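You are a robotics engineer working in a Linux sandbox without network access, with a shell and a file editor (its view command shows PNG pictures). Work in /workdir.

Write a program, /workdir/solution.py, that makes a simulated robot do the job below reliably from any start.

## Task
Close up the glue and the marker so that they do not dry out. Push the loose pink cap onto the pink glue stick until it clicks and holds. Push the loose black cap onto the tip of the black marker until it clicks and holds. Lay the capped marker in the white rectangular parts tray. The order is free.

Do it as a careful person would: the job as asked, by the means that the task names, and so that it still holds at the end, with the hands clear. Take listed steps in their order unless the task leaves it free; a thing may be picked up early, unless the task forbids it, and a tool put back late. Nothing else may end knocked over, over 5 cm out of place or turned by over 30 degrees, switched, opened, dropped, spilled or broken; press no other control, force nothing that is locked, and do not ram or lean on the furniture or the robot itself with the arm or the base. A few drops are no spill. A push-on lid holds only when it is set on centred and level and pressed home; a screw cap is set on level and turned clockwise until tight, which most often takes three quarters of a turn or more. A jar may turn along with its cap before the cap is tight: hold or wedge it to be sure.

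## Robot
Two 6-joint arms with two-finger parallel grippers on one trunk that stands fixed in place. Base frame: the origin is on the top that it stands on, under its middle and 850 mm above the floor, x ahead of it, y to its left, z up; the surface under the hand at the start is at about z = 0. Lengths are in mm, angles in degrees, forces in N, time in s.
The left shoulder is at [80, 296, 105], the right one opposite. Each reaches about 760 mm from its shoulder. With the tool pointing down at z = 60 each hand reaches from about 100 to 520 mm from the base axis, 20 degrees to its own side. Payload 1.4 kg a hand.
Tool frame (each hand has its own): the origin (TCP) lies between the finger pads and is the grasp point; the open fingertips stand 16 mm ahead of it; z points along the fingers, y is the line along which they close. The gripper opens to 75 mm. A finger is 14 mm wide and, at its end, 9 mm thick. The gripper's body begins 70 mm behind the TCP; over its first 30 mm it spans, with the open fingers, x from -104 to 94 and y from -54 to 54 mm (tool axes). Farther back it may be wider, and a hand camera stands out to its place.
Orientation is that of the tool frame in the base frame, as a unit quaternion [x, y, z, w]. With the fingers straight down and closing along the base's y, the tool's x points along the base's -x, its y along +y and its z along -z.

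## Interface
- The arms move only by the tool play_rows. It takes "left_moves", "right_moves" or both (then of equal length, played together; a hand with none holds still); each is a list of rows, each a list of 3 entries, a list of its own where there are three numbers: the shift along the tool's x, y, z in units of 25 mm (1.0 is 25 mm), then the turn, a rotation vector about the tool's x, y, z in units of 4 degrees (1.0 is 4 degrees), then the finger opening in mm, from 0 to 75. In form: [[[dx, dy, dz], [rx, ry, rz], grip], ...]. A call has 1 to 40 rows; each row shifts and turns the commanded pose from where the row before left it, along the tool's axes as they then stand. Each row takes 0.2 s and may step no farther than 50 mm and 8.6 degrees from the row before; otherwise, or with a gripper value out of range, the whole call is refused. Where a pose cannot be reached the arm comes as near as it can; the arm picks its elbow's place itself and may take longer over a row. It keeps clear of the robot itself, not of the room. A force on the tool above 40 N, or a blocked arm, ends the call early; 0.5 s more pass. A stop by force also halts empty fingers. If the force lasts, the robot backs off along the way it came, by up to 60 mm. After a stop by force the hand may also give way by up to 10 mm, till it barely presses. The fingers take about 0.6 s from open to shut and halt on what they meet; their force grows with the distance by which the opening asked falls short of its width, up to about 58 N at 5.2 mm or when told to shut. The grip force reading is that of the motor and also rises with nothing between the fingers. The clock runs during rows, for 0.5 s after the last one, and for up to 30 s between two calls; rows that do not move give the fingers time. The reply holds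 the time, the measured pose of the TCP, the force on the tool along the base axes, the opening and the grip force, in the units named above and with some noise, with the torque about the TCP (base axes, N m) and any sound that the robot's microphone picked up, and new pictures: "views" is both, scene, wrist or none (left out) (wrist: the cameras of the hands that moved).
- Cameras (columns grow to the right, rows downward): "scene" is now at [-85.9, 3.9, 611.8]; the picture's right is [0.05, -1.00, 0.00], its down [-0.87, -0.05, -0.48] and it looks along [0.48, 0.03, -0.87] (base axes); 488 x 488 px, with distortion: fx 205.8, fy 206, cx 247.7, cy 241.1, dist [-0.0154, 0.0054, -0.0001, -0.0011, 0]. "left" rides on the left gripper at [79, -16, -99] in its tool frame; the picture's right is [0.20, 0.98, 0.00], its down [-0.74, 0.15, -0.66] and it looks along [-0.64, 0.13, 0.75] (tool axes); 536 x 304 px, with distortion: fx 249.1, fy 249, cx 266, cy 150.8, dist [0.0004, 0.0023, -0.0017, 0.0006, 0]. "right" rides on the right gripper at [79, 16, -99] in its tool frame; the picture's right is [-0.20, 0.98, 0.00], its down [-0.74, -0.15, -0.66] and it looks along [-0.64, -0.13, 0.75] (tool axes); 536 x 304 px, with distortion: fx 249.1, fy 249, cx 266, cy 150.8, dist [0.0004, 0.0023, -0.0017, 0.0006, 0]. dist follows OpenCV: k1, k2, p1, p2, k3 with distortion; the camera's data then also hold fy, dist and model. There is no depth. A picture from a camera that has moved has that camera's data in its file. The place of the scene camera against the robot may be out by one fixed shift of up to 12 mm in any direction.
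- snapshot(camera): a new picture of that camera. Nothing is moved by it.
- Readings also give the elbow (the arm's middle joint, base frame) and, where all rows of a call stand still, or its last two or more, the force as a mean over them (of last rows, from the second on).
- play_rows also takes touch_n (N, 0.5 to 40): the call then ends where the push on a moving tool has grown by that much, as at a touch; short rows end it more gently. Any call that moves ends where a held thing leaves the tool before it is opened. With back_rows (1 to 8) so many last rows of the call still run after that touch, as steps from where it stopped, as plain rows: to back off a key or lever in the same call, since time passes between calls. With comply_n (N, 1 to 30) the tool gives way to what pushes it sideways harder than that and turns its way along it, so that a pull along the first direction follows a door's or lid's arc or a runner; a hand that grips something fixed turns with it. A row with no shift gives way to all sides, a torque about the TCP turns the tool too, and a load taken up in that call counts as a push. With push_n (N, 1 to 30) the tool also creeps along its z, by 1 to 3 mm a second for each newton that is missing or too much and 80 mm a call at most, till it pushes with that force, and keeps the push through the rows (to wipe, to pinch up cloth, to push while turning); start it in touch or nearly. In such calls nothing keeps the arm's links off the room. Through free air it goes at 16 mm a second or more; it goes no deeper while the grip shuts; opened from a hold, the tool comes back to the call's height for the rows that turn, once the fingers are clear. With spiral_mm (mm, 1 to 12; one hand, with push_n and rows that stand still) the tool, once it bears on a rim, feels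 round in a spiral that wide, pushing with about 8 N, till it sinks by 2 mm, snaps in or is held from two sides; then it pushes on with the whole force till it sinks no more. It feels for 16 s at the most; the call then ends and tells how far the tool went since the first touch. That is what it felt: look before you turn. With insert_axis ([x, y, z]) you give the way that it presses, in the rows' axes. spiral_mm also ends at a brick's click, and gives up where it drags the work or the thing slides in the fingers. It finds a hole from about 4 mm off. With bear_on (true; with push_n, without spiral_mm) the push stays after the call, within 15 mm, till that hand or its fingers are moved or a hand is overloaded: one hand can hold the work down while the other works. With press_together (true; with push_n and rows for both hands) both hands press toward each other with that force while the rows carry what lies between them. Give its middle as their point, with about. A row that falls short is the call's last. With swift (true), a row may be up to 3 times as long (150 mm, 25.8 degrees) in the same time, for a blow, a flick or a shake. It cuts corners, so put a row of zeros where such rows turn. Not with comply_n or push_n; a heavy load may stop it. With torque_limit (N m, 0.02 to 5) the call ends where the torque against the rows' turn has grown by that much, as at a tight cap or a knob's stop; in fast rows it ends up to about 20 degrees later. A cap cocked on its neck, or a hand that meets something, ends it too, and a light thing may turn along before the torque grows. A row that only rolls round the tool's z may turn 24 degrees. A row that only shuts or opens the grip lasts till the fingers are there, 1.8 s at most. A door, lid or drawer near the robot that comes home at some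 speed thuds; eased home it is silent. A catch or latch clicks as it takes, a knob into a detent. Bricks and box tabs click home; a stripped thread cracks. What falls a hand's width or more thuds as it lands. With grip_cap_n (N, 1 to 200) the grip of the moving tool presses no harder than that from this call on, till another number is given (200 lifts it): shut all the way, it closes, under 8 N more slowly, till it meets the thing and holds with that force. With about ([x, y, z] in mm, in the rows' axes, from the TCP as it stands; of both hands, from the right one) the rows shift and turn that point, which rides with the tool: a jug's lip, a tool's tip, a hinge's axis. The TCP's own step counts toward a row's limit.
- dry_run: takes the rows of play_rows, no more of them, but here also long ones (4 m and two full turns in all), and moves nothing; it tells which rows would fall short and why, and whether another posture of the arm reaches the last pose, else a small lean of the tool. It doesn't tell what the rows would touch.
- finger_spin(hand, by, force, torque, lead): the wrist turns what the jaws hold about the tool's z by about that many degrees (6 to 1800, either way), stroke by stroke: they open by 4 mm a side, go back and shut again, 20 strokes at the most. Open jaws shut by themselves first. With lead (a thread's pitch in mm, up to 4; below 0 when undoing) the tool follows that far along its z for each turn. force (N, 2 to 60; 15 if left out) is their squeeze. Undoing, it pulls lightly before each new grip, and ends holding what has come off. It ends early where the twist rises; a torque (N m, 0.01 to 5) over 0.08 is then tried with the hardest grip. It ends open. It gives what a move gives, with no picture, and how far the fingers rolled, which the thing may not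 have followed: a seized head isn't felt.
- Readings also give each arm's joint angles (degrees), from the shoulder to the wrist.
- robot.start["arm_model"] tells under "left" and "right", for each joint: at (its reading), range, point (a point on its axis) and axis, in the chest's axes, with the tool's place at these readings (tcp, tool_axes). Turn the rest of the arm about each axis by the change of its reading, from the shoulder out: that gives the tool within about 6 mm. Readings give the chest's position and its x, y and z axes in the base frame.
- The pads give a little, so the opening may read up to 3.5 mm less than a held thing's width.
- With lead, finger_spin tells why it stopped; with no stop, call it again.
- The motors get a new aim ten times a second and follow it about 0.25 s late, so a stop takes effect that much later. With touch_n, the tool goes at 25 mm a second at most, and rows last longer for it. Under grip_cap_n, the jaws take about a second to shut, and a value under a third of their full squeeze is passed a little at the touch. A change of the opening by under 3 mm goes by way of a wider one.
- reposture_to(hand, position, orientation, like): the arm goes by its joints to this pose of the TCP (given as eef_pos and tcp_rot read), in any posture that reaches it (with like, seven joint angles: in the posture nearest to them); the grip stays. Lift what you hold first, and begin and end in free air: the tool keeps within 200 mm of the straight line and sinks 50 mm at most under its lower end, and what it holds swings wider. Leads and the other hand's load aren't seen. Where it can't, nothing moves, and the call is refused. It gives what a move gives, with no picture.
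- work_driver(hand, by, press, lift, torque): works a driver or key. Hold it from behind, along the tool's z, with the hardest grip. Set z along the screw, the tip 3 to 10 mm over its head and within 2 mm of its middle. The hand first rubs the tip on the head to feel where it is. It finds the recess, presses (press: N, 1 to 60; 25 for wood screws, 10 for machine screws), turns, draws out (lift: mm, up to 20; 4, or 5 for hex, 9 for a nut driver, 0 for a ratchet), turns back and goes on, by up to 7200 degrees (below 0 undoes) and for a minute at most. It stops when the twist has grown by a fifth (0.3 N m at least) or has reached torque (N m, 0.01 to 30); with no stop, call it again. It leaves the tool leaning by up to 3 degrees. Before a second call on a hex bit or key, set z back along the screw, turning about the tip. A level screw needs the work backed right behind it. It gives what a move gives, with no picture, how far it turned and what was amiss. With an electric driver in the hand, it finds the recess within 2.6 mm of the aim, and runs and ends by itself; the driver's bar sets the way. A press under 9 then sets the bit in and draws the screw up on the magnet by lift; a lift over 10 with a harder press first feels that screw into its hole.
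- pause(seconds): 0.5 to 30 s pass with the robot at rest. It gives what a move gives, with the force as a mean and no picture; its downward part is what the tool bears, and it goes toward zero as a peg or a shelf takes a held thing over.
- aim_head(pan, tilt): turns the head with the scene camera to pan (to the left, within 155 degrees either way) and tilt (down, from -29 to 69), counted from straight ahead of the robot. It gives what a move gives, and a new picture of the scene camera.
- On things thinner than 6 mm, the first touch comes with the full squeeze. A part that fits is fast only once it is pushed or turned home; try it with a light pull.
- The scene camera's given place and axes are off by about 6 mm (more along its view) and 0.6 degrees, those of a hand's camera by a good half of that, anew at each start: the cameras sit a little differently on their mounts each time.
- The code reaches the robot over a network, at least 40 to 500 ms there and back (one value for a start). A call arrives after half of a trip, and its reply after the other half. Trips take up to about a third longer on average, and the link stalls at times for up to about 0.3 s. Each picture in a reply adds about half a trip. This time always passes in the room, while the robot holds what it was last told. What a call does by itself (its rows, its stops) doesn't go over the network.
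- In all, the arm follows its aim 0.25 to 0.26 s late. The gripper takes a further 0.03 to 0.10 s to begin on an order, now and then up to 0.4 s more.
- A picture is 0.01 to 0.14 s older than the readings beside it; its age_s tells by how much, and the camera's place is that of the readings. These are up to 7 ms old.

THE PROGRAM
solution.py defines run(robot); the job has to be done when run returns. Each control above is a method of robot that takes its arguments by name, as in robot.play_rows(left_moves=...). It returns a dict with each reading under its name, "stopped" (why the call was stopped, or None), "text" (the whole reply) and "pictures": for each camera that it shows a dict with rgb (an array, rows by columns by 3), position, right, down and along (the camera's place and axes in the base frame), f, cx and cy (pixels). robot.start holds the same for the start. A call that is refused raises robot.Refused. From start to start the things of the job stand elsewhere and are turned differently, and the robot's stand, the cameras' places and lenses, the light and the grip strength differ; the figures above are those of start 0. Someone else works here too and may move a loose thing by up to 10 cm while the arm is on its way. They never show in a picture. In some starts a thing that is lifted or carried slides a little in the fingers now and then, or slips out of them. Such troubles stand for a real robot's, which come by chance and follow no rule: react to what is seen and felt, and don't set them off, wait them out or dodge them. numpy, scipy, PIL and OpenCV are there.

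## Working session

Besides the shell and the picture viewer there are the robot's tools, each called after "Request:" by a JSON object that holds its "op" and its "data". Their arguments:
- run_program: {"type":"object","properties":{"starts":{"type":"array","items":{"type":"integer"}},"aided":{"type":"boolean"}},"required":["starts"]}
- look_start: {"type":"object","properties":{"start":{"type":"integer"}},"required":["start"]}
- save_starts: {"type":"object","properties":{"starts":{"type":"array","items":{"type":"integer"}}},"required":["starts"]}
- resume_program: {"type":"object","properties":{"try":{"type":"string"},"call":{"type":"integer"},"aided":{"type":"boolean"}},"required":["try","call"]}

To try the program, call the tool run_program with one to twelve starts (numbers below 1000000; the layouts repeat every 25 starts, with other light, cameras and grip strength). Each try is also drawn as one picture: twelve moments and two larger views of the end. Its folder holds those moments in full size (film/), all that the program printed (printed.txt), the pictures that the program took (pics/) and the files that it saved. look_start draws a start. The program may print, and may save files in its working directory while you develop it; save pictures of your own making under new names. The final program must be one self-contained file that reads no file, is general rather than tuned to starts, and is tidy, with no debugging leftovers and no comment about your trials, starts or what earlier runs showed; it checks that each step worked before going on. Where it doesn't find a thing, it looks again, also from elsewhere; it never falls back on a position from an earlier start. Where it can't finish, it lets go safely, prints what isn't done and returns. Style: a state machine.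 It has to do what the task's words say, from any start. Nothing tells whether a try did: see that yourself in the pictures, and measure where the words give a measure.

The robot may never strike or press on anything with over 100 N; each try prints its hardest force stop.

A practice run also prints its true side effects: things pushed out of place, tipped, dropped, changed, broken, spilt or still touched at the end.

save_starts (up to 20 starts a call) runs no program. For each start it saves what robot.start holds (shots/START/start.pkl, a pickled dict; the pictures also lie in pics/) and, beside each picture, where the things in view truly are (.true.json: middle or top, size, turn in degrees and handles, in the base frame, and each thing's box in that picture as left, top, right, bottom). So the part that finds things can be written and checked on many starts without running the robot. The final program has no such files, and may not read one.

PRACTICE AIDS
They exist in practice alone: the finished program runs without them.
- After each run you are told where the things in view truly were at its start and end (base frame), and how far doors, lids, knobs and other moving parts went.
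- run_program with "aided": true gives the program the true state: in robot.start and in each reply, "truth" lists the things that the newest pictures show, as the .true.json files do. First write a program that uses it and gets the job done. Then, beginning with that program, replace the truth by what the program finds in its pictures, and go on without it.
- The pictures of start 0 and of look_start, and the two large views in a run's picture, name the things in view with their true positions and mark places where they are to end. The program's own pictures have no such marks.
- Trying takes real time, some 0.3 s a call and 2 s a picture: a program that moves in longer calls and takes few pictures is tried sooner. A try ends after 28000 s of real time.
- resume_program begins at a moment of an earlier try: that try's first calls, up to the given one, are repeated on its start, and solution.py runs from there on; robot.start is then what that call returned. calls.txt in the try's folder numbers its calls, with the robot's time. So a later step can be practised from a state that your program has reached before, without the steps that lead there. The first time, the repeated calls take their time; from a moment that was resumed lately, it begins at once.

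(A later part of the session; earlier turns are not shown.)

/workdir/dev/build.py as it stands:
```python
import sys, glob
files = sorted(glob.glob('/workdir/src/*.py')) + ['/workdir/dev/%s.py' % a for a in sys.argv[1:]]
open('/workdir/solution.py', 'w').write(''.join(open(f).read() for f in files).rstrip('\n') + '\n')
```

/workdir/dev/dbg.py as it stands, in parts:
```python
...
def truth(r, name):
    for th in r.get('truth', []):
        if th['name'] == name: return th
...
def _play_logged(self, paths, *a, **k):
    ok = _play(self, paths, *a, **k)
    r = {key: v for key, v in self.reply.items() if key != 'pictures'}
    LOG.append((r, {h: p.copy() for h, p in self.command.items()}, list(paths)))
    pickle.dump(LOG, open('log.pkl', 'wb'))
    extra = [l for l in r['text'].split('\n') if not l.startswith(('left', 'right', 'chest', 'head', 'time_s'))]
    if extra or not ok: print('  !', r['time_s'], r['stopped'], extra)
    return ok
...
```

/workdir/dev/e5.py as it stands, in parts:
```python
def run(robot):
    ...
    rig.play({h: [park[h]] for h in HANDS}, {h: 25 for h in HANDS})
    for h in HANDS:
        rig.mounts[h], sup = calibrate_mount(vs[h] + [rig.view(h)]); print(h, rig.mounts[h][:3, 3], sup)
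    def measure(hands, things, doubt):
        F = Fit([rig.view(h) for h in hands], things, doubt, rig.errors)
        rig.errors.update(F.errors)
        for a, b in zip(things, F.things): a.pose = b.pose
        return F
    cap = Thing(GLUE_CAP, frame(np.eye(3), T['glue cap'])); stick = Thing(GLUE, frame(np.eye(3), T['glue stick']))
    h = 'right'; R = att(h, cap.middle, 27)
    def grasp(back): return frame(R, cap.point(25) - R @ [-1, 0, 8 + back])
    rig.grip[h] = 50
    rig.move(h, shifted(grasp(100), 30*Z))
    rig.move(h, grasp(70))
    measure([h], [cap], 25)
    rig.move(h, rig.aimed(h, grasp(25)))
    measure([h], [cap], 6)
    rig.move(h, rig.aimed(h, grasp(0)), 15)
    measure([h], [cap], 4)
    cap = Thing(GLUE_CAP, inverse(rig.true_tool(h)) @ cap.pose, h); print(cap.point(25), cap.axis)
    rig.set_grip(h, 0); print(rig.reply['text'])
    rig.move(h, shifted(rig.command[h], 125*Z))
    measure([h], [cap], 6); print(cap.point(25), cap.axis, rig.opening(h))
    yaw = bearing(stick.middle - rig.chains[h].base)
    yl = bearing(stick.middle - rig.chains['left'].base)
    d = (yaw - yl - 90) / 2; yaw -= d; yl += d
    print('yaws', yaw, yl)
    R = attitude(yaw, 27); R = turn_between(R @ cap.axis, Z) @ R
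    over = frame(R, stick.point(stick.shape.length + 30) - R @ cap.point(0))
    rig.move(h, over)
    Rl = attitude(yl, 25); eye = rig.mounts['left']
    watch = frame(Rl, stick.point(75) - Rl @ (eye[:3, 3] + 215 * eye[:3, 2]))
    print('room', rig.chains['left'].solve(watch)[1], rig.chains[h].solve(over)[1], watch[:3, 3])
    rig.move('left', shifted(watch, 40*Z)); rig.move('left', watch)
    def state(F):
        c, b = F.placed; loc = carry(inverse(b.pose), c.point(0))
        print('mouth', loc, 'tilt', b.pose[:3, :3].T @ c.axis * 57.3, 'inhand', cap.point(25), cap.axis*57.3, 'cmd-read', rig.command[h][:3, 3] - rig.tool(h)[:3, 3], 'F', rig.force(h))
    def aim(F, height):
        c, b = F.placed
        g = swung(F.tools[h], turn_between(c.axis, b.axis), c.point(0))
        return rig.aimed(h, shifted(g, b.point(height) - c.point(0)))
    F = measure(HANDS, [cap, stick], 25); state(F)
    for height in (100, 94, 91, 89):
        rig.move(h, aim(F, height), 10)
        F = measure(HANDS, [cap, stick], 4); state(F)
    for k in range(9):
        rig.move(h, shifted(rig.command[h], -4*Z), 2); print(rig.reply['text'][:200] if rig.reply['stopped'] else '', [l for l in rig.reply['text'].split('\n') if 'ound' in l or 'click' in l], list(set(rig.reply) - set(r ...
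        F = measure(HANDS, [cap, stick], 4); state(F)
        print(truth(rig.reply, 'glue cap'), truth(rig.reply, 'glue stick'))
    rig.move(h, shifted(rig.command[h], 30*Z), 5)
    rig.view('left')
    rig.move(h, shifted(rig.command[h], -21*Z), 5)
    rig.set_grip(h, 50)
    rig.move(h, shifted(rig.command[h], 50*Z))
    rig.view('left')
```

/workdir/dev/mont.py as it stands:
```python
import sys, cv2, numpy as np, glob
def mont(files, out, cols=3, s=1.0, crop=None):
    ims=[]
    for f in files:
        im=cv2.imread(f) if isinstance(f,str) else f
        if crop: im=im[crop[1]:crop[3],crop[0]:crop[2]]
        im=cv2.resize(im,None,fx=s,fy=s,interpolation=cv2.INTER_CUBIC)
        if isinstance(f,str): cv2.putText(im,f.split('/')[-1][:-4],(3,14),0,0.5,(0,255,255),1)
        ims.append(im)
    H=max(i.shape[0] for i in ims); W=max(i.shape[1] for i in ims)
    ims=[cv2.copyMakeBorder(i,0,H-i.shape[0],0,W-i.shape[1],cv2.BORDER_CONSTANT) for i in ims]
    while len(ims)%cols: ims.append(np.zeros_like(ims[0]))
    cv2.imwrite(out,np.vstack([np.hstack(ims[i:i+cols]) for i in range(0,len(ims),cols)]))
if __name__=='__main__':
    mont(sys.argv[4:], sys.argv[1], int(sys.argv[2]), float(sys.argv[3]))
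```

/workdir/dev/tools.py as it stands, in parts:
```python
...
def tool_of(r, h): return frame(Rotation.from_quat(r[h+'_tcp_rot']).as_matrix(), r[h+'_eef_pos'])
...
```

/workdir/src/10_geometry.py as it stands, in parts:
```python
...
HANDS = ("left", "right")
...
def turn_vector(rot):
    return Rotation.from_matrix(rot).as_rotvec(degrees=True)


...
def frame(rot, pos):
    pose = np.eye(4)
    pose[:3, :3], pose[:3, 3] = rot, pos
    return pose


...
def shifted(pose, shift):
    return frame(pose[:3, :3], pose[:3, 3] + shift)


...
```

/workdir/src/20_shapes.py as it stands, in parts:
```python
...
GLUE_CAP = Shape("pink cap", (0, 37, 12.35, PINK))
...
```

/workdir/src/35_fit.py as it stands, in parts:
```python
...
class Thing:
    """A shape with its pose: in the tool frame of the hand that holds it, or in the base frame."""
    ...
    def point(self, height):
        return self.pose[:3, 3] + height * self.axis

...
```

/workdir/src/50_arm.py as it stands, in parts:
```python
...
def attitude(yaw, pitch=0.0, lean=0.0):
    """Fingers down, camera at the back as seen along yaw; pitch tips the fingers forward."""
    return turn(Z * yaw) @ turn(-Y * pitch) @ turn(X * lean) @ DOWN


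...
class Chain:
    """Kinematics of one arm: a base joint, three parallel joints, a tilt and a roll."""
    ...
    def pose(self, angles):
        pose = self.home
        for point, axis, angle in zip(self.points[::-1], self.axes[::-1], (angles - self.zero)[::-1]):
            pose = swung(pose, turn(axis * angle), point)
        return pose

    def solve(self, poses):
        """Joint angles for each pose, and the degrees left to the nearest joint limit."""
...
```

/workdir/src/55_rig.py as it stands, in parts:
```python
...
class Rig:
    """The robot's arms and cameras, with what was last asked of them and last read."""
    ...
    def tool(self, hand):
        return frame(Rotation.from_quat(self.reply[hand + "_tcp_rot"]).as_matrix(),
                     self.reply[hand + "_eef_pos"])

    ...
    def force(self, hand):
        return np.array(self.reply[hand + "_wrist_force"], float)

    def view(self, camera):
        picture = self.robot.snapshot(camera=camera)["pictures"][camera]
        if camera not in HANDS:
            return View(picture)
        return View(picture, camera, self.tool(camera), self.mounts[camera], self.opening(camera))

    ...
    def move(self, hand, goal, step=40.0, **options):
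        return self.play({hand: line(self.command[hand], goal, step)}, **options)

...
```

Request:
{"op": "run_program", "data": {"starts": [1,8], "aided": true}}

```text
start 1: the program ran to its end; ended at 45 s after 48 calls; force stops 21, the hardest at 69 N; side effects: none; picture: runs/008_start1/film.png
truly, at the start (base frame, mm): glue stick middle [197.0, 53.0, 44.0], turned -48.0 degrees; marker middle [290.0, 179.0, 8.0], turned 0.0 degrees; piece tray top [538.0, 108.0, 4.0], turned 159.0 degrees; coffee spoon middle [445.0, 393.0, 93.0], turned -111.0 degrees; suction tool middle [525.0, -308.0, 60.0], turned -152.0 degrees; marker cap middle [320.0, 241.0, 18.0], turned -90.0 degrees; cup lid middle [457.0, 440.0, 120.0], turned -100.0 degrees; lid stopper middle [438.0, 448.0, 132.0], turned to 0.0 degrees (shut 0.0, open 80.0); cup middle [452.0, 432.0, 76.0], turned -100.0 degrees; cup pallet middle [250.0, -305.0, 25.0], turned -90.0 degrees; lid stopper middle [555.0, 429.0, 132.0], turned to 0.0 degrees (shut 0.0, open 80.0); cup lid middle [570.0, 443.0, 120.0], turned -54.0 degrees; stepped puzzle piece middle [411.0, -112.0, 3.0], turned -174.0 degrees; coffee spoon middle [596.0, 402.0, 93.0], turned -67.0 degrees; cup middle [573.0, 434.0, 76.0], turned -54.0 degrees; cup pallet middle [510.0, 494.0, 26.0], turned -90.0 degrees
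truly, at the end (base frame, mm): glue stick middle [197.0, 53.0, 44.0], turned -48.0 degrees; marker middle [290.0, 179.0, 8.0], turned 0.0 degrees; piece tray top [538.0, 108.0, 4.0], turned 159.0 degrees; coffee spoon middle [445.0, 393.0, 93.0], turned -111.0 degrees; suction tool middle [533.0, -314.0, 57.0], turned -164.0 degrees; marker cap middle [320.0, 241.0, 18.0], turned -90.0 degrees; cup lid middle [457.0, 440.0, 120.0], turned -100.0 degrees; cup pallet middle [250.0, -304.0, 25.0], turned -90.0 degrees; lid stopper middle [438.0, 448.0, 132.0], turned to 0.0 degrees (shut 0.0, open 80.0); cup middle [452.0, 432.0, 76.0], turned -100.0 degrees; stepped puzzle piece middle [411.0, -112.0, 3.0], turned -174.0 degrees; lid stopper middle [555.0, 429.0, 132.0], turned to 0.0 degrees (shut 0.0, open 80.0); cup lid middle [570.0, 443.0, 120.0], turned -54.0 degrees; coffee spoon middle [596.0, 402.0, 93.0], turned -67.0 degrees; cup middle [573.0, 434.0, 76.0], turned -54.0 degrees; puzzle tile middle [435.0, -59.0, 3.0], turned -84.0 degrees
truly, parts that move: lid stopper turns from 0 (shut) to 80 (open) degrees: 0 at the start, 0 to 0 on the way, 0 at the end; lid stopper turns from 0 (shut) to 80 (open) degrees: 0 at the start, 0 to 0 on the way, 0 at the end
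the commanded pose is now the measured one']
[0. 0. 0.] [-10.8  -0.4  17.2] [0.16, 0.12, 0.1]
  ! 37.5 stopped in row 3 (right hand): the force on the tool passed its limit at 46 N (the readings are from after the stop); the commanded pose is now the measured one ['stops so far: 16, the hardest at 63 N', 'stopped in row 3 (right hand): the force on the tool passed its limit at 46 N (the readings are from after the stop); the commanded pose is now the measured one']
[0. 0. 0.] [-9.2 -0.2 15.4] [0.12, 0.14, 0.05]
  ! 38.7 stopped in row 3 (right hand): the force on the tool passed its limit at 46 N (the readings are from after the stop); the commanded pose is now the measured one ['stops so far: 17, the hardest at 63 N', 'stopped in row 3 (right hand): the force on the tool passed its limit at 46 N (the readings are from after the stop); the commanded pose is now the measured one']
[0. 0. 0.] [-9.5  0.3 15.4] [0.16, 0.12, 0.08]
  ! 39.9 stopped in row 3 (right hand): the force on the tool passed its limit at 69 N (the readings are from after the stop); the commanded pose is now the measured one ['stops so far: 18, the hardest at 69 N', 'stopped in row 3 (right hand): the force on the tool passed its limit at 69 N (the readings are from after the stop); the commanded pose is now the measured one']
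  ! 41.4 stopped in row 3 (right hand): the force on the tool passed its limit at 57 N (the readings are from after the stop); the commanded pose is now the measured one ['stops so far: 19, the hardest at 69 N', 'stopped in row 3 (right hand): the force on the tool passed its limit at 57 N (the readings are from after the stop); the commanded pose is now the measured one']
  ! 42.4 stopped in row 3 (right hand): the force on the tool passed its limit at 57 N (the readings are from after the stop); the commanded pose is now the measured one ['stops so far: 20, the hardest at 69 N', 'stopped in row 3 (right hand): the force on the tool passed its limit at 57 N (the readings are from after the stop); the commanded pose is now the measured one']
  ! 43.7 stopped in row 3 (right hand): the force on the tool passed its limit at 54 N (the readings are from after the stop); the commanded pose is now the measured one ['stops so far: 21, the hardest at 69 N', 'stopped in row 3 (right hand): the force on the tool passed its limit at 54 N (the readings are from after the stop); the commanded pose is now the measured one']
  ! 44.7 None ['stops so far: 21, the hardest at 69 N']

start 8: the program ran to its end; ended at 54 s after 48 calls; force stops 24, the hardest at 68 N; side effects: none; picture: runs/008_start8/film.png
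truly, at the start (base frame, mm): glue stick middle [309.0, 33.0, 44.0], turned 144.0 degrees; marker middle [290.0, 179.0, 8.0], turned 0.0 degrees; piece tray top [441.0, 264.0, 6.0], turned 117.0 degrees; coffee spoon middle [445.0, 393.0, 93.0], turned -111.0 degrees; puzzle tray middle [441.0, 264.0, 8.0], turned 117.0 degrees; suction tool middle [525.0, -308.0, 60.0], turned -152.0 degrees; marker cap middle [320.0, 241.0, 18.0], turned -90.0 degrees; cup lid middle [457.0, 440.0, 120.0], turned -100.0 degrees; lid stopper middle [438.0, 448.0, 132.0], turned to 0.0 degrees (shut 0.0, open 80.0); cup middle [452.0, 432.0, 76.0], turned -100.0 degrees; cup pallet middle [250.0, -305.0, 25.0], turned -90.0 degrees; lid stopper middle [555.0, 429.0, 132.0], turned to 0.0 degrees (shut 0.0, open 80.0); stepped puzzle piece middle [411.0, -112.0, 3.0], turned -174.0 degrees; cup lid middle [570.0, 443.0, 120.0], turned -54.0 degrees; coffee spoon middle [596.0, 402.0, 93.0], turned -67.0 degrees; cup middle [573.0, 434.0, 76.0], turned -54.0 degrees
truly, at the end (base frame, mm): glue stick middle [309.0, 33.0, 44.0], turned 144.0 degrees; marker middle [290.0, 179.0, 8.0], turned 0.0 degrees; piece tray top [441.0, 264.0, 6.0], turned 117.0 degrees; coffee spoon middle [445.0, 393.0, 93.0], turned -111.0 degrees; puzzle tray middle [441.0, 264.0, 8.0], turned 117.0 degrees; suction tool middle [532.0, -315.0, 57.0], turned -165.0 degrees; marker cap middle [320.0, 241.0, 18.0], turned -90.0 degrees; cup pallet middle [250.0, -305.0, 25.0], turned -90.0 degrees; cup lid middle [457.0, 440.0, 120.0], turned -100.0 degrees; lid stopper middle [438.0, 448.0, 132.0], turned to 0.0 degrees (shut 0.0, open 80.0); cup middle [452.0, 432.0, 76.0], turned -100.0 degrees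; stepped puzzle piece middle [411.0, -112.0, 3.0], turned -174.0 degrees; lid stopper middle [555.0, 429.0, 132.0], turned to 0.0 degrees (shut 0.0, open 80.0); cup lid middle [570.0, 443.0, 120.0], turned -54.0 degrees; coffee spoon middle [596.0, 402.0, 93.0], turned -67.0 degrees; cup middle [573.0, 434.0, 76.0], turned -54.0 degrees
truly, parts that move: lid stopper turns from 0 (shut) to 80 (open) degrees: 0 at the start, 0 to 0 on the way, 0 at the end; lid stopper turns from 0 (shut) to 80 (open) degrees: 0 at the start, 0 to 0 on the way, 0 at the end
p); the commanded pose is now the measured one']
[0. 0. 0.] [-1.1  1.   5.9] [0.06, 0.05, 0.0]
  ! 44.4 stopped in row 3 (right hand): the force on the tool passed its limit at 60 N (the readings are from after the stop); the commanded pose is now the measured one ['stops so far: 19, the hardest at 66 N', 'stopped in row 3 (right hand): the force on the tool passed its limit at 60 N (the readings are from after the stop); the commanded pose is now the measured one']
[0. 0. 0.] [-0.4  0.9  6.6] [0.07, 0.16, 0.0]
  ! 46.3 stopped in row 3 (right hand): the force on the tool passed its limit at 58 N (the readings are from after the stop); the commanded pose is now the measured one ['stops so far: 20, the hardest at 66 N', 'stopped in row 3 (right hand): the force on the tool passed its limit at 58 N (the readings are from after the stop); the commanded pose is now the measured one']
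[0. 0. 0.] [-0.3  0.4  5.1] [0.07, 0.08, 0.06]
  ! 48.4 stopped in row 4 (right hand): the force on the tool passed its limit at 61 N (the readings are from after the stop); the commanded pose is now the measured one ['stops so far: 21, the hardest at 66 N', 'stopped in row 4 (right hand): the force on the tool passed its limit at 61 N (the readings are from after the stop); the commanded pose is now the measured one']
  ! 50.2 stopped in row 3 (right hand): the force on the tool passed its limit at 54 N (the readings are from after the stop); the commanded pose is now the measured one ['stops so far: 22, the hardest at 66 N', 'stopped in row 3 (right hand): the force on the tool passed its limit at 54 N (the readings are from after the stop); the commanded pose is now the measured one']
  ! 51.4 stopped in row 3 (right hand): the force on the tool passed its limit at 66 N (the readings are from after the stop); the commanded pose is now the measured one ['stops so far: 23, the hardest at 66 N', 'stopped in row 3 (right hand): the force on the tool passed its limit at 66 N (the readings are from after the stop); the commanded pose is now the measured one']
  ! 52.9 stopped in row 3 (right hand): the force on the tool passed its limit at 68 N (the readings are from after the stop); the commanded pose is now the measured one ['stops so far: 24, the hardest at 68 N', 'stopped in row 3 (right hand): the force on the tool passed its limit at 68 N (the readings are from after the stop); the commanded pose is now the measured one']
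  ! 54.0 None ['stops so far: 24, the hardest at 68 N']
```

```bash
cd /workdir && cat > dev/t4.py <<'E'
from tools import *
s=pickle.load(open('/workdir/shots/0/start.pkl','rb'))
for f in sys.argv[1:]:
    k=int(f.split('start')[1].split('/')[0])%25
    s=pickle.load(open(f'/workdir/shots/{k}/start.pkl','rb'))
    C={h:Chain(s['arm_model'][h],np.array(s['chest position'])) for h in HANDS}
    for r,cmd,hs in pickle.load(open(f,'rb')):
        h=hs[0]; c=C[h]
        if r['stopped']: continue
        q=np.array(r[h+'_joint angles'])[c.used]; T=tool_of(r,h)
        qc=c.solve(cmd[h])[0][0]; qm=c.solve(T)[0][0]
        J=[]
        P=c.pose(qm)
        for i in range(6):
            Q=c.pose(qm+np.eye(6)[i]*.01); J.append(np.r_[(Q[:3,3]-P[:3,3])/1000,np.radians(turn_vector(Q[:3,:3]@P[:3,:3].T))]/np.radians(.01))
        tau=np.array(J)@np.r_[r[h+'_wrist_force'],r[h+'_moment']]
        print(r['time_s'],np.array(r[h+'_wrist_force']),'dq',qc-qm,'tau',-tau,'K',(-tau/np.radians(qc-qm)).round())
E
python dev/t4.py runs/008_start*/log.pkl
```

```text
1.6 [ 3.7 -0.8  0.7] dq [ 0.25 -0.09  0.23 -0.31  0.41  0.24] tau [ 0.28  0.23  1.21  0.8  -0.15  0.1 ] K [  65. -155.  306. -146.  -21.   23.]
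3.6 [ 0.4 -1.2  2.6] dq [ 0.11  0.36 -0.08 -0.23  0.31  0.13] tau [ 0.37  0.79  0.87  0.26 -0.2   0.1 ] K [ 197.  126. -598.  -64.  -36.   42.]
4.8 [-9.7 -0.7 24.4] dq [ 0.25  1.13  0.43 -1.99  0.28  0.15] tau [ 0.04  6.69  4.08  0.09 -0.06  0.02] K [ 10. 340. 547.  -3. -12.   7.]
13.8 [-2.3 -0.6 -1.5] dq [-0.42 -0.36 -0.8   0.21 -0.47 -0.54] tau [ 0.11 -0.51 -1.16 -0.63 -0.07  0.07] K [ -15.   81.   83. -175.    8.   -8.]
15.6 [-3.5  0.9 -0.3] dq [-0.11 -0.38 -0.74  0.49 -0.83 -0.85] tau [-0.34 -0.15 -1.02 -0.77  0.04 -0.04] K [176.  23.  79. -90.  -3.   3.]
17.5 [ 0.7 -0.5  7.5] dq [ 0.16  0.08 -0.79  0.25 -0.15 -0.18] tau [0.33 2.93 2.36 0.55 0.23 0.  ] K [ 121. 2129. -170.  124.  -92.   -0.]
18.7 [-6.8 -4.2 22.6] dq [ 0.31  0.84 -0.42 -0.7   1.1   0.22] tau [ 1.81  8.17  4.39 -0.13  0.41  0.06] K [ 336.  558. -593.   11.   21.   15.]
19.8 [-5.5 -8.  33.5] dq [ 0.44  1.3  -0.2  -2.01  1.52  0.48] tau [ 2.72 11.22  6.72 -0.38  0.48  0.17] K [  357.   495. -1915.    11.    18.    20.]
29.3 [-1.1  0.6 -0.8] dq [-0.26 -0.87 -0.6   0.33 -0.49  0.28] tau [-0.22 -0.27 -0.49 -0.23  0.09 -0.01] K [ 50.  17.  47. -40. -10.  -2.]
31.5 [ 3.9 -0.2  0.6] dq [-0.15 -0.55 -0.22 -0.68 -0.13 -0.06] tau [ 0.15  0.29  1.31  0.89 -0.02  0.05] K [ -60.  -30. -340.  -75.   10.  -47.]
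33.5 [-7.5 -0.1 20.8] dq [-0.08  0.26  0.3  -1.81 -0.42  0.03] tau [-0.15  5.66  3.78  0.24 -0.25  0.04] K [ 106. 1235.  723.   -7.   35.   99.]
44.7 [-0.3 -0.3 -3. ] dq [-0.22 -0.64 -0.56  0.37 -0.2  -0.14] tau [ 0.12 -0.89 -1.06 -0.31 -0.02 -0.03] K [-30.  80. 109. -48.   7.  12.]
1.7 [ 2.3 -1.   1. ] dq [ 0.06 -0.09  0.06 -0.29  0.23  0.22] tau [ 0.38  0.3   0.91  0.52 -0.21  0.07] K [ 380. -187.  901. -103.  -51.   18.]
3.8 [-6.9 -1.3 19.6] dq [ 0.16  0.92  0.39 -1.13  0.26  0.32] tau [ 0.29  5.43  3.65  0.17 -0.14  0.04] K [101. 337. 543.  -9. -32.   7.]
15.8 [-0.3 -0.7 -2.5] dq [-0.1  -0.76 -0.53  0.59  0.02 -0.  ] tau [ 0.19 -0.76 -0.91 -0.28 -0.09  0.06] K [ -108.    57.    98.   -27.  -274. -1285.]
17.8 [-4.5  1.2 -2. ] dq [ 0.05 -0.59 -0.49  0.55 -0.17 -0.27] tau [-0.47 -0.75 -1.73 -1.   -0.08 -0.04] K [-525.   73.  200. -104.   26.    8.]
19.9 [-3.1 -2.2 16.6] dq [ 0.16 -0.04  0.23 -0.85  1.13 -0.08] tau [ 1.    5.9   3.56 -0.03  0.27 -0.05] K [  366. -8741.   895.     2.    13.    37.]
21.3 [-6.4 -4.5 27.4] dq [ 0.25  0.58  0.51 -1.79  1.52  0.24] tau [ 1.96  9.64  5.46 -0.26  0.45 -0.08] K [446. 952. 611.   8.  17. -19.]
33.5 [ 0.3 -0.4 -1.1] dq [-0.3  -0.35 -1.38  1.38 -1.34 -0.01] tau [ 0.11 -0.29 -0.1   0.15 -0.09  0.08] K [ -21.   47.    4.    6.    4. -306.]
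36.0 [4.7 0.1 0.9] dq [-0.58 -1.3  -0.44  0.12 -1.43 -0.21] tau [ 0.05  0.41  1.66  1.08 -0.01  0.1 ] K [  -5.  -18. -217.  508.    0.  -26.]
54.0 [-0.3 -0.2 -2.8] dq [-0.06 -0.35 -0.06 -0.43  0.   -0.04] tau [ 0.05 -0.86 -1.02 -0.32  0.02 -0.02] K [ -50.  140. 1014.   43.  347.   28.]
```

```bash
cd /workdir && cat > dev/e6.py <<'E'

def run(robot):
    rig = Rig(robot)
    h = 'right'; c = rig.chains[h]
    rig.grip[h] = 0
    rig.move(h, frame(attitude(20, 30), [380, -200, 170]))
    for p, R in (([400, 0, 20], attitude(40, 35)), ([400, 0, 20], attitude(75, 30, -15))):
        rig.move(h, frame(R, np.array(p) + 100*Z))
        rig.move(h, frame(R, np.array(p) + 20*Z))
        for z in range(18, -20, -2):
            rig.move(h, frame(R, np.array(p) + z*Z), 10)
            if rig.force(h)[2] > 14: break
        base = rig.command[h].copy(); q0 = c.solve(base)[0][0]
        rig.view(h)
        for j, amp in ((0, .4), (1, .3), (2, .4), (3, 3), (4, 3)):
            for s in (0.5, 1, .5, 0, -.5, -1, -.5, 0):
                rig.move(h, c.pose(q0 + np.eye(6)[j]*amp*s))
                if abs(s) == 1: rig.view(h)
        rig.move(h, frame(R, np.array(p) + 100*Z))
E
python dev/build.py dbg e6
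```

```text
(no output)
```

Request:
{"op": "run_program", "data": {"starts": [3]}}

```text
start 3: the program ran to its end; ended at 152 s after 133 calls; force stops 12, the hardest at 60 N; side effects: glue stick tipped; glue stick was pushed out of place; picture: runs/009_start3/film.png
truly, at the start (base frame, mm): glue stick middle [282.0, -82.0, 44.0], turned 154.0 degrees; marker middle [290.0, 79.0, 8.0], turned 0.0 degrees; piece tray top [541.0, 150.0, 4.0], turned 26.0 degrees; cup lid middle [457.0, 340.0, 120.0], turned -100.0 degrees; lid stopper middle [438.0, 348.0, 132.0], turned to 0.0 degrees (shut 0.0, open 80.0); cup middle [452.0, 332.0, 76.0], turned -100.0 degrees; stepped puzzle piece middle [411.0, -212.0, 3.0], turned -174.0 degrees; marker cap middle [320.0, 141.0, 18.0], turned -90.0 degrees; suction tool middle [525.0, -408.0, 60.0], turned -152.0 degrees; puzzle tile middle [435.0, -159.0, 3.0], turned -84.0 degrees; lid stopper middle [555.0, 329.0, 132.0], turned to 0.0 degrees (shut 0.0, open 80.0); glue cap middle [270.0, -190.0, 19.0], turned -90.0 degrees; cup pallet middle [250.0, -405.0, 25.0], turned -90.0 degrees; puzzle tray middle [541.0, 150.0, 6.0], turned 26.0 degrees; cup lid middle [570.0, 343.0, 120.0], turned -54.0 degrees; L-shaped puzzle piece middle [399.0, -114.0, 3.0], turned -172.0 degrees
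truly, at the end (base frame, mm): glue stick middle [291.0, -119.0, 13.0], turned -164.0 degrees; marker middle [290.0, 79.0, 8.0], turned 0.0 degrees; piece tray top [541.0, 150.0, 4.0], turned 26.0 degrees; coffee spoon middle [445.0, 293.0, 93.0], turned -111.0 degrees; cup lid middle [457.0, 340.0, 120.0], turned -100.0 degrees; lid stopper middle [438.0, 348.0, 132.0], turned to 0.0 degrees (shut 0.0, open 80.0); L-shaped puzzle piece middle [399.0, -114.0, 3.0], turned -172.0 degrees; cup middle [452.0, 332.0, 76.0], turned -100.0 degrees; marker cap middle [320.0, 141.0, 18.0], turned -90.0 degrees; puzzle tile middle [435.0, -159.0, 3.0], turned -84.0 degrees; lid stopper middle [555.0, 329.0, 132.0], turned to 0.0 degrees (shut 0.0, open 80.0); puzzle tray middle [541.0, 150.0, 6.0], turned 26.0 degrees; cup lid middle [570.0, 343.0, 120.0], turned -54.0 degrees; puzzle bar middle [579.0, -88.0, 3.0], turned -178.0 degrees; coffee spoon middle [596.0, 302.0, 93.0], turned -67.0 degrees; cup middle [573.0, 334.0, 76.0], turned -54.0 degrees
truly, parts that move: lid stopper turns from 0 (shut) to 80 (open) degrees: 0 at the start, 0 to 0 on the way, 0 at the end; lid stopper turns from 0 (shut) to 80 (open) degrees: 0 at the start, 0 to 0 on the way, 0 at the end
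6.7 None ['stops so far: 12, the hardest at 60 N']
  ! 97.8 None ['stops so far: 12, the hardest at 60 N']
  ! 99.0 None ['stops so far: 12, the hardest at 60 N']
  ! 100.7 None ['stops so far: 12, the hardest at 60 N']
  ! 101.8 None ['stops so far: 12, the hardest at 60 N']
  ! 103.5 None ['stops so far: 12, the hardest at 60 N']
  ! 104.6 None ['stops so far: 12, the hardest at 60 N']
  ! 105.7 None ['stops so far: 12, the hardest at 60 N']
  ! 106.8 None ['stops so far: 12, the hardest at 60 N']
  ! 108.5 None ['stops so far: 12, the hardest at 60 N']
  ! 109.7 None ['stops so far: 12, the hardest at 60 N']
  ! 110.7 None ['stops so far: 12, the hardest at 60 N']
  ! 111.8 None ['stops so far: 12, the hardest at 60 N']
  ! 113.5 None ['stops so far: 12, the hardest at 60 N']
  ! 114.7 None ['stops so far: 12, the hardest at 60 N']
  ! 115.8 None ['stops so far: 12, the hardest at 60 N']
  ! 116.8 None ['stops so far: 12, the hardest at 60 N']
  ! 118.5 None ['stops so far: 12, the hardest at 60 N']
  ! 119.6 None ['stops so far: 12, the hardest at 60 N']
  ! 120.7 None ['stops so far: 12, the hardest at 60 N']
  ! 121.8 None ['stops so far: 12, the hardest at 60 N']
  ! 123.5 None ['stops so far: 12, the hardest at 60 N']
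  ! 124.6 None ['stops so far: 12, the hardest at 60 N']
  ! 125.7 None ['stops so far: 12, the hardest at 60 N']
  ! 126.8 None ['stops so far: 12, the hardest at 60 N']
  ! 128.5 None ['stops so far: 12, the hardest at 60 N']
  ! 129.6 None ['stops so far: 12, the hardest at 60 N']
  ! 130.9 None ['stops so far: 12, the hardest at 60 N']
  ! 132.0 None ['stops so far: 12, the hardest at 60 N']
  ! 133.7 None ['stops so far: 12, the hardest at 60 N']
  ! 134.8 None ['stops so far: 12, the hardest at 60 N']
  ! 136.0 None ['stops so far: 12, the hardest at 60 N']
  ! 137.1 None ['stops so far: 12, the hardest at 60 N']
  ! 138.8 None ['stops so far: 12, the hardest at 60 N']
  ! 139.9 None ['stops so far: 12, the hardest at 60 N']
  ! 141.1 None ['stops so far: 12, the hardest at 60 N']
  ! 142.2 None ['stops so far: 12, the hardest at 60 N']
  ! 143.9 None ['stops so far: 12, the hardest at 60 N']
  ! 144.9 None ['stops so far: 12, the hardest at 60 N']
  ! 146.1 None ['stops so far: 12, the hardest at 60 N']
  ! 147.2 None ['stops so far: 12, the hardest at 60 N']
  ! 148.8 None ['stops so far: 12, the hardest at 60 N']
  ! 149.9 None ['stops so far: 12, the hardest at 60 N']
  ! 151.4 None ['stops so far: 12, the hardest at 60 N']
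```

```bash
cd /workdir && sed -i "s/if not l.startswith(('left', 'right', 'chest', 'head', 'time_s'))/if not l.startswith(('left', 'right', 'chest', 'head', 'time_s', 'stops so far', 'stopped in'))/" dev/dbg.py && cat > dev/t4.py <<'E'
from tools import *
f=sys.argv[1]
k=int(f.split('start')[1].split('/')[0])%25
s=pickle.load(open(f'/workdir/shots/{k}/start.pkl','rb'))
C={h:Chain(s['arm_model'][h],np.array(s['chest position'])) for h in HANDS}
for i,(r,cmd,hs) in enumerate(pickle.load(open(f,'rb'))):
    if not int(sys.argv[2])<=i<int(sys.argv[3]): continue
    h=hs[0]; c=C[h]
    T=tool_of(r,h); qc=c.solve(cmd[h])[0][0]; qm=c.solve(T)[0][0]
    J=[]; P=c.pose(qm)
    for j in range(6):
        Q=c.pose(qm+np.eye(6)[j]*.01); J.append(np.r_[(Q[:3,3]-P[:3,3])/1000,np.radians(turn_vector(Q[:3,:3]@P[:3,:3].T))]/np.radians(.01))
    tau=np.array(J)@np.r_[r[h+'_wrist_force'],r[h+'_moment']]
    print(i,'S' if r['stopped'] else ' ',T[:3,3].round(1),np.array(r[h+'_wrist_force']),'dq',(qc-qm)[:5],'tau',(-tau)[:5].round(1))
E
python dev/t4.py runs/009_start3/log.pkl 2 16; python dev/t4.py runs/009_start3/log.pkl 86 132
```

```text
2 S [398.5   1.3  61.3] [-1.1 -0.9  7.7] dq [0. 0. 0. 0. 0.] tau [-0.1  2.3  1.2 -0.5  0.1]
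3 S [399.4   3.1  63.6] [-1.9 -1.8 10.9] dq [0. 0. 0. 0. 0.] tau [-0.   3.1  1.5 -0.9  0.2]
4 S [398.7   3.7  63.1] [ 1.2 -1.  10.5] dq [0. 0. 0. 0. 0.] tau [ 0.6  2.9  2.  -0.5  0. ]
5 S [398.1   4.8  63.3] [-1.5 -1.8 10.7] dq [0. 0. 0. 0. 0.] tau [ 0.   3.1  1.6 -0.8  0.2]
6 S [397.6   4.9  63. ] [ 1.6 -1.4 12.3] dq [0. 0. 0. 0. 0.] tau [ 0.8  3.6  2.6 -0.4 -0. ]
7 S [397.3   5.8  63.9] [ 1.  -1.8 11.6] dq [0. 0. 0. 0. 0.] tau [ 0.8  3.3  2.2 -0.5 -0. ]
8 S [396.8   6.2  63.6] [ 0.8 -2.2  9.9] dq [0. 0. 0. 0. 0.] tau [ 0.8  2.7  1.7 -0.7 -0. ]
9 S [395.8   6.8  63.5] [ 1.5 -1.2 11.4] dq [0. 0. 0. 0. 0.] tau [ 0.7  3.2  2.4 -0.4  0. ]
10 S [394.5   7.7  64.1] [-1.2 -2.3  9.5] dq [0. 0. 0. 0. 0.] tau [ 0.3  2.7  1.3 -0.8  0.1]
11 S [392.4   8.8  63. ] [ 0.  -0.6 10.1] dq [0. 0. 0. 0. 0.] tau [ 0.2  2.8  1.9 -0.5  0.2]
12 S [391.   13.8  63.1] [-1.7 -1.3 10.5] dq [0. 0. 0. 0. 0.] tau [-0.1  3.   1.6 -0.7  0.3]
13 S [386.   24.1  60.4] [-3.2 -0.4  5.4] dq [0. 0. 0. 0. 0.] tau [-0.7  1.4  0.3 -0.8  0.5]
14   [403.3  -5.2  17.1] [-5.  -1.  14.4] dq [ 0.39  0.12  0.22 -0.6  -0.37] tau [-1.1  5.7  3.1  0.3  0.3]
15   [402.6  -4.6  16.9] [-3.  -1.6 12.8] dq [ 0.42  0.26 -0.15 -0.15 -0.53] tau [-0.4  5.1  3.   0.4  0.2]
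86   [405.3 -10.   18. ] [-4.9 -2.5 18.6] dq [ 0.5   0.52 -0.13 -0.61 -1.68] tau [-0.6  7.3  4.1  0.4 -0.1]
87   [405.3 -10.1  17.9] [-7.2 -5.8 15.9] dq [ 0.56  0.54  0.01 -0.55 -1.57] tau [-0.1  6.   2.1 -0.6 -0.2]
88   [405.5  -9.9  17.9] [-8.6 -4.7 16. ] dq [ 0.52  0.32  0.24 -1.01 -1.7 ] tau [-0.9  6.   2.  -0.6  0.1]
89   [405.3  -9.8  18.1] [-4.5 -3.4 16.1] dq [ 0.53  0.45 -0.15 -0.82 -1.54] tau [-0.1  6.2  3.2  0.1 -0.1]
90   [405.4  -9.6  18.3] [-7.9 -6.  13.6] dq [ 0.53  0.34 -0.08 -1.12 -1.56] tau [-0.3  4.9  1.1 -1.  -0.1]
91   [405.5  -9.6  18.4] [-3.9 -3.1 14.8] dq [ 0.48  0.39 -0.37 -0.97 -1.7 ] tau [-0.1  5.7  3.   0.1 -0.2]
92   [405.7  -9.7  18.2] [-8.2 -5.7 15. ] dq [ 0.53  0.15  0.26 -1.5  -1.64] tau [-0.4  5.5  1.5 -0.9 -0. ]
93   [405.5  -9.9  18.1] [-4.4 -3.  17. ] dq [ 0.57  0.37  0.02 -1.02 -1.51] tau [-0.2  6.6  3.6  0.3 -0.1]
94   [405.5 -10.1  18.1] [-6.4 -2.1 16.5] dq [ 0.54  0.36  0.02  0.46 -1.68] tau [-1.1  6.4  3.2  0.1  0.2]
95   [405.3 -10.3  17.8] [-7.  -2.6 14.1] dq [ 0.54  0.39 -0.09  2.05 -1.68] tau [-1.1  5.4  2.2 -0.2  0.2]
96   [405.3  -9.8  17.8] [-5.2 -2.5 17.2] dq [ 0.49  0.32  0.02  0.49 -1.68] tau [-0.6  6.8  3.7  0.3  0. ]
97   [405.5  -9.5  17.9] [-5.8 -2.6 17.2] dq [ 0.47  0.35 -0.06 -0.82 -1.69] tau [-0.8  6.7  3.5  0.2  0.1]
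98   [405.9  -9.5  18.3] [-4.9 -3.6 17. ] dq [ 0.51  0.39 -0.07 -2.25 -1.68] tau [-0.2  6.6  3.3  0.1 -0.1]
99   [405.7  -8.9  18.2] [-11.7  -9.7  17.3] dq [ 0.43  0.26  0.15 -3.96 -1.68] tau [-0.1  6.   0.5 -1.8 -0.2]
100   [405.2  -8.7  18.4] [-5.5 -4.3 16.7] dq [ 0.31  0.37 -0.02 -2.31 -1.87] tau [-0.2  6.3  2.9 -0.2 -0.2]
101   [405.1  -9.1  18.5] [-4.1 -2.1 14.7] dq [ 0.33  0.52 -0.26 -0.59 -1.9 ] tau [-0.5  5.8  3.2  0.3 -0. ]
102   [406.3 -10.3  18.5] [-7.1 -5.7 12.5] dq [ 0.44  0.25  0.27 -1.24 -0.65] tau [-0.2  4.5  1.  -0.9 -0.1]
103   [406.6 -10.8  18.7] [-5.5 -0.6 14.9] dq [ 0.32  0.37  0.03 -0.95  0.33] tau [-1.5  5.8  3.2  0.3  0.4]
104   [406.2 -10.3  18.6] [-6.8 -5.2 13.8] dq [ 0.23  0.35  0.03 -0.93 -1.22] tau [-0.3  5.1  1.6 -0.7 -0.1]
105   [405.4  -9.6  18.2] [-4.3 -0.8 16.2] dq [ 0.42  0.45 -0.19 -0.7  -1.84] tau [-1.   6.4  3.8  0.5  0.1]
106   [405.   -8.7  18.1] [-6.3 -5.6 14.4] dq [ 0.44  0.36 -0.01 -0.85 -2.99] tau [ 0.1  5.4  1.9 -0.5 -0.2]
107   [403.5  -7.1  18.5] [-2.8 -2.7 14.2] dq [ 0.37  0.48 -0.08 -0.86 -3.86] tau [ 0.2  5.6  3.2  0.4 -0.3]
108   [403.7  -7.5  18.2] [-4.5 -4.2 14.9] dq [ 0.33  0.53 -0.28 -0.6  -2.64] tau [ 0.1  5.7  2.7 -0.1 -0.2]
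109   [405.5  -9.4  18.2] [-7.  -5.1 13.2] dq [ 0.5   0.52 -0.33 -0.49 -1.54] tau [-0.3  4.9  1.4 -0.6 -0. ]
110   [403.   -4.2 112.2] [ 0.6  0.8 -2.6] dq [-0.26 -0.46 -1.1   0.8  -1.81] tau [-0.1 -1.1 -0.6  0.   0.1]
```

```bash
cd /workdir && python - <<'E'
s=open('dev/e5.py').read()
s=s.replace("    cap = Thing(GLUE_CAP, frame","    rig.grip['left'] = 75\n    cap = Thing(GLUE_CAP, frame",1)
s=s.replace("215 * eye","190 * eye").replace("stick.point(75)","stick.point(80)")
s=s.replace("print(rig.reply['text'])","pass")
s=s.replace("""; print(rig.reply['text'][:200] if rig.reply['stopped'] else '', [l for l in rig.reply['text'].split('\\n') if 'ound' in l or 'click' in l], list(set(rig.reply) - set(robot.start)))""","")
s=s.replace("        print(truth(rig.reply, 'glue cap'), truth(rig.reply, 'glue stick'))\n","        print([(t['centre'], t['tilt']) for t in (truth(rig.reply, 'glue cap'), truth(rig.reply, 'glue stick')) if t])\n        if np.linalg.norm(rig.command[h][:3, 3] - rig.tool(h)[:3, 3]) > 14: break\n")
s=s.replace("range(9)","range(10)").replace("-4*Z","-3*Z").replace("(100, 94, 91, 89)","(100, 95, 92, 90)")
s=s[:s.index("    rig.move(h, shifted(rig.command[h], 30*Z), 5)")]
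open('dev/e5.py','w').write(s)
E
python dev/build.py dbg e5
```

```text
(no output)
```

Request:
{"op": "run_program", "data": {"starts": [3], "aided": true}}

```text
start 3: the program ran to its end; ended at 67 s after 63 calls; force stops 0; side effects: glue stick/cap is still touched; picture: runs/010_start3/film.png
truly, at the start (base frame, mm): glue stick middle [282.0, -82.0, 44.0], turned 154.0 degrees; marker middle [290.0, 79.0, 8.0], turned 0.0 degrees; piece tray top [541.0, 150.0, 4.0], turned 26.0 degrees; cup lid middle [457.0, 340.0, 120.0], turned -100.0 degrees; lid stopper middle [438.0, 348.0, 132.0], turned to 0.0 degrees (shut 0.0, open 80.0); cup middle [452.0, 332.0, 76.0], turned -100.0 degrees; stepped puzzle piece middle [411.0, -212.0, 3.0], turned -174.0 degrees; marker cap middle [320.0, 141.0, 18.0], turned -90.0 degrees; suction tool middle [525.0, -408.0, 60.0], turned -152.0 degrees; puzzle tile middle [435.0, -159.0, 3.0], turned -84.0 degrees; lid stopper middle [555.0, 329.0, 132.0], turned to 0.0 degrees (shut 0.0, open 80.0); glue cap middle [270.0, -190.0, 19.0], turned -90.0 degrees; cup pallet middle [250.0, -405.0, 25.0], turned -90.0 degrees; puzzle tray middle [541.0, 150.0, 6.0], turned 26.0 degrees; cup lid middle [570.0, 343.0, 120.0], turned -54.0 degrees; L-shaped puzzle piece middle [399.0, -114.0, 3.0], turned -172.0 degrees
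truly, at the end (base frame, mm): glue stick middle [285.0, -79.0, 44.0], turned 154.0 degrees; marker middle [290.0, 79.0, 8.0], turned 0.0 degrees; piece tray top [541.0, 150.0, 4.0], turned 26.0 degrees; glue cap middle [285.0, -79.0, 85.0], turned -80.0 degrees; L-shaped puzzle piece middle [399.0, -114.0, 3.0], turned -172.0 degrees; marker cap middle [320.0, 141.0, 18.0], turned -90.0 degrees; puzzle tile middle [435.0, -159.0, 3.0], turned -84.0 degrees; stepped puzzle piece middle [411.0, -212.0, 3.0], turned -174.0 degrees; puzzle bar middle [579.0, -88.0, 3.0], turned -178.0 degrees; coffee spoon middle [445.0, 293.0, 93.0], turned -111.0 degrees; cup pallet middle [250.0, -405.0, 25.0], turned -90.0 degrees; puzzle tray middle [541.0, 150.0, 6.0], turned 26.0 degrees; puzzle bar middle [588.0, -196.0, 3.0], turned -176.0 degrees; cup middle [452.0, 332.0, 76.0], turned -100.0 degrees; cup lid middle [457.0, 340.0, 120.0], turned -100.0 degrees; suction tool middle [525.0, -408.0, 60.0], turned -152.0 degrees
truly, parts that move: lid stopper turns from 0 (shut) to 80 (open) degrees: 0 at the start, 0 to 0 on the way, 0 at the end; lid stopper turns from 0 (shut) to 80 (open) degrees: 0 at the start, 0 to 0 on the way, 0 at the end; lid stopper turns from 0 (shut) to 80 (open) degrees: 0 at the start, 0 to 0 on the way, 0 at the end; lid stopper turns from 0 (shut) to 80 (open) degrees: 0 at the start, 0 to 0 on the way, 0 at the end
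ue stick'] 4 r0:0.89/32 l0:0.85/22 l1:0.70/55 r1:0.91/68 l[-1.6 -2.   5.3  0.9 -1.1 -0.2] r[ 1.7  2.   1.7  0.1  0.1 -0.9] 0.5s
mouth [ 0.76 -0.01 80.43] tilt [ 0.46  1.01 57.29] inhand [-2.02  0.08  7.27] [-28.96   0.27 -49.44] cmd-read [ 0.29  1.08 -1.58] F [-0.7 -0.9  1.1]
[([282.0, -82.0, 97.0], 0), ([282.0, -82.0, 44.0], 0)]
  fit 13 ['pink cap', 'glue stick'] 4 r0:0.94/34 l0:0.74/17 l1:0.90/69 r1:0.93/69 l[-1.2 -2.6 -4.9 -1.3 -2.6 -0.1] r[ 1.3  2.5 -2.6  0.3 -0.1 -0.4] 0.7s
mouth [ 0.7   0.2  73.61] tilt [ 0.07  0.82 57.29] inhand [-1.96  0.08  7.2 ] [-28.86   0.26 -49.5 ] cmd-read [ 0.29  0.88 -2.08] F [-1.   1.1  2.5]
[([283.0, -82.0, 94.0], 0), ([282.0, -82.0, 44.0], 0)]
  fit 14 ['pink cap', 'glue stick'] 4 r0:0.89/32 l0:0.76/16 l1:0.89/65 r1:0.95/77 l[-0.3 -1.9 -4.5 -1.3 -2.5 -1. ] r[ 0.4  2.  -2.4  0.2  0.1  0.4] 0.6s
mouth [ 0.71  0.03 70.45] tilt [ 0.01  0.62 57.3 ] inhand [-1.84  0.07  7.09] [-28.45   0.24 -49.74] cmd-read [ 0.09  1.08 -1.68] F [-1.  -0.1  2. ]
[([282.0, -82.0, 91.0], 0), ([282.0, -82.0, 44.0], 0)]
  fit 15 ['pink cap', 'glue stick'] 4 r0:0.95/18 l0:0.29/2 l1:0.93/65 r1:0.96/76 l[-1.1 -2.9 -3.9 -0.7 -2.5 -0.4] r[ 1.1  2.7 -3.3  0.3 -0.2 -0.1] 0.7s
mouth [ 0.7   0.31 65.85] tilt [-0.58 -0.1  57.3 ] inhand [-1.09  0.1   6.59] [-28.06   0.12 -49.96] cmd-read [ 0.19  0.28 -0.88] F [-0.2  0.7  1.8]
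[([283.0, -82.0, 87.0], 0), ([282.0, -82.0, 44.0], 0)]
  fit 16 ['pink cap', 'glue stick'] 4 r0:0.89/33 l0:0.38/3 l1:0.92/67 r1:0.97/77 l[-1.5 -0.1 -0.1 -0.4 -2.9 -0.4] r[ 1.   0.2 -0.1  1.1 -1.   0.2] 0.6s
mouth [-0.88 -1.09 67.47] tilt [-1.12 -0.99 57.28] inhand [-1.87  0.03  7.16] [-28.49   0.17 -49.71] cmd-read [-0.41  0.18 -2.38] F [-2.4 -1.1  5. ]
[([283.0, -81.0, 86.0], 1), ([283.0, -81.0, 44.0], 1)]
  ! 62.6 None ['heard: snap']
  fit 17 ['pink cap', 'glue stick'] 4 r0:0.89/32 l0:0.00/0 l1:0.91/72 r1:0.96/75 l[-1.5  1.7 -0.  -1.2 -2.6 -0.4] r[ 1.1 -1.8  0.7  1.1 -0.9 -0.1] 0.6s
mouth [-2.13 -2.32 66.99] tilt [-1.1  -1.24 57.28] inhand [-1.83  0.02  7.  ] [-28.71   0.11 -49.59] cmd-read [-1.71 -1.52 -3.88] F [-1.1 -0.9  8. ]
[([285.0, -79.0, 85.0], 1), ([285.0, -79.0, 44.0], 1)]
  fit 18 ['pink cap', 'glue stick'] 4 r0:0.94/32 l0:0.00/0 l1:0.94/74 r1:0.96/75 l[-1.8  0.4 -0.8 -1.2 -2.6 -0.3] r[ 1.8 -0.4  0.1  1.  -0.7 -0. ] 0.6s
mouth [-0.95 -1.28 65.67] tilt [-1.13 -1.56 57.27] inhand [-1.79 -0.    7.  ] [-28.47   0.1  -49.73] cmd-read [-2.11 -0.92 -6.18] F [-2.  -1.4 14.6]
[([285.0, -80.0, 85.0], 1), ([285.0, -79.0, 44.0], 0)]
```

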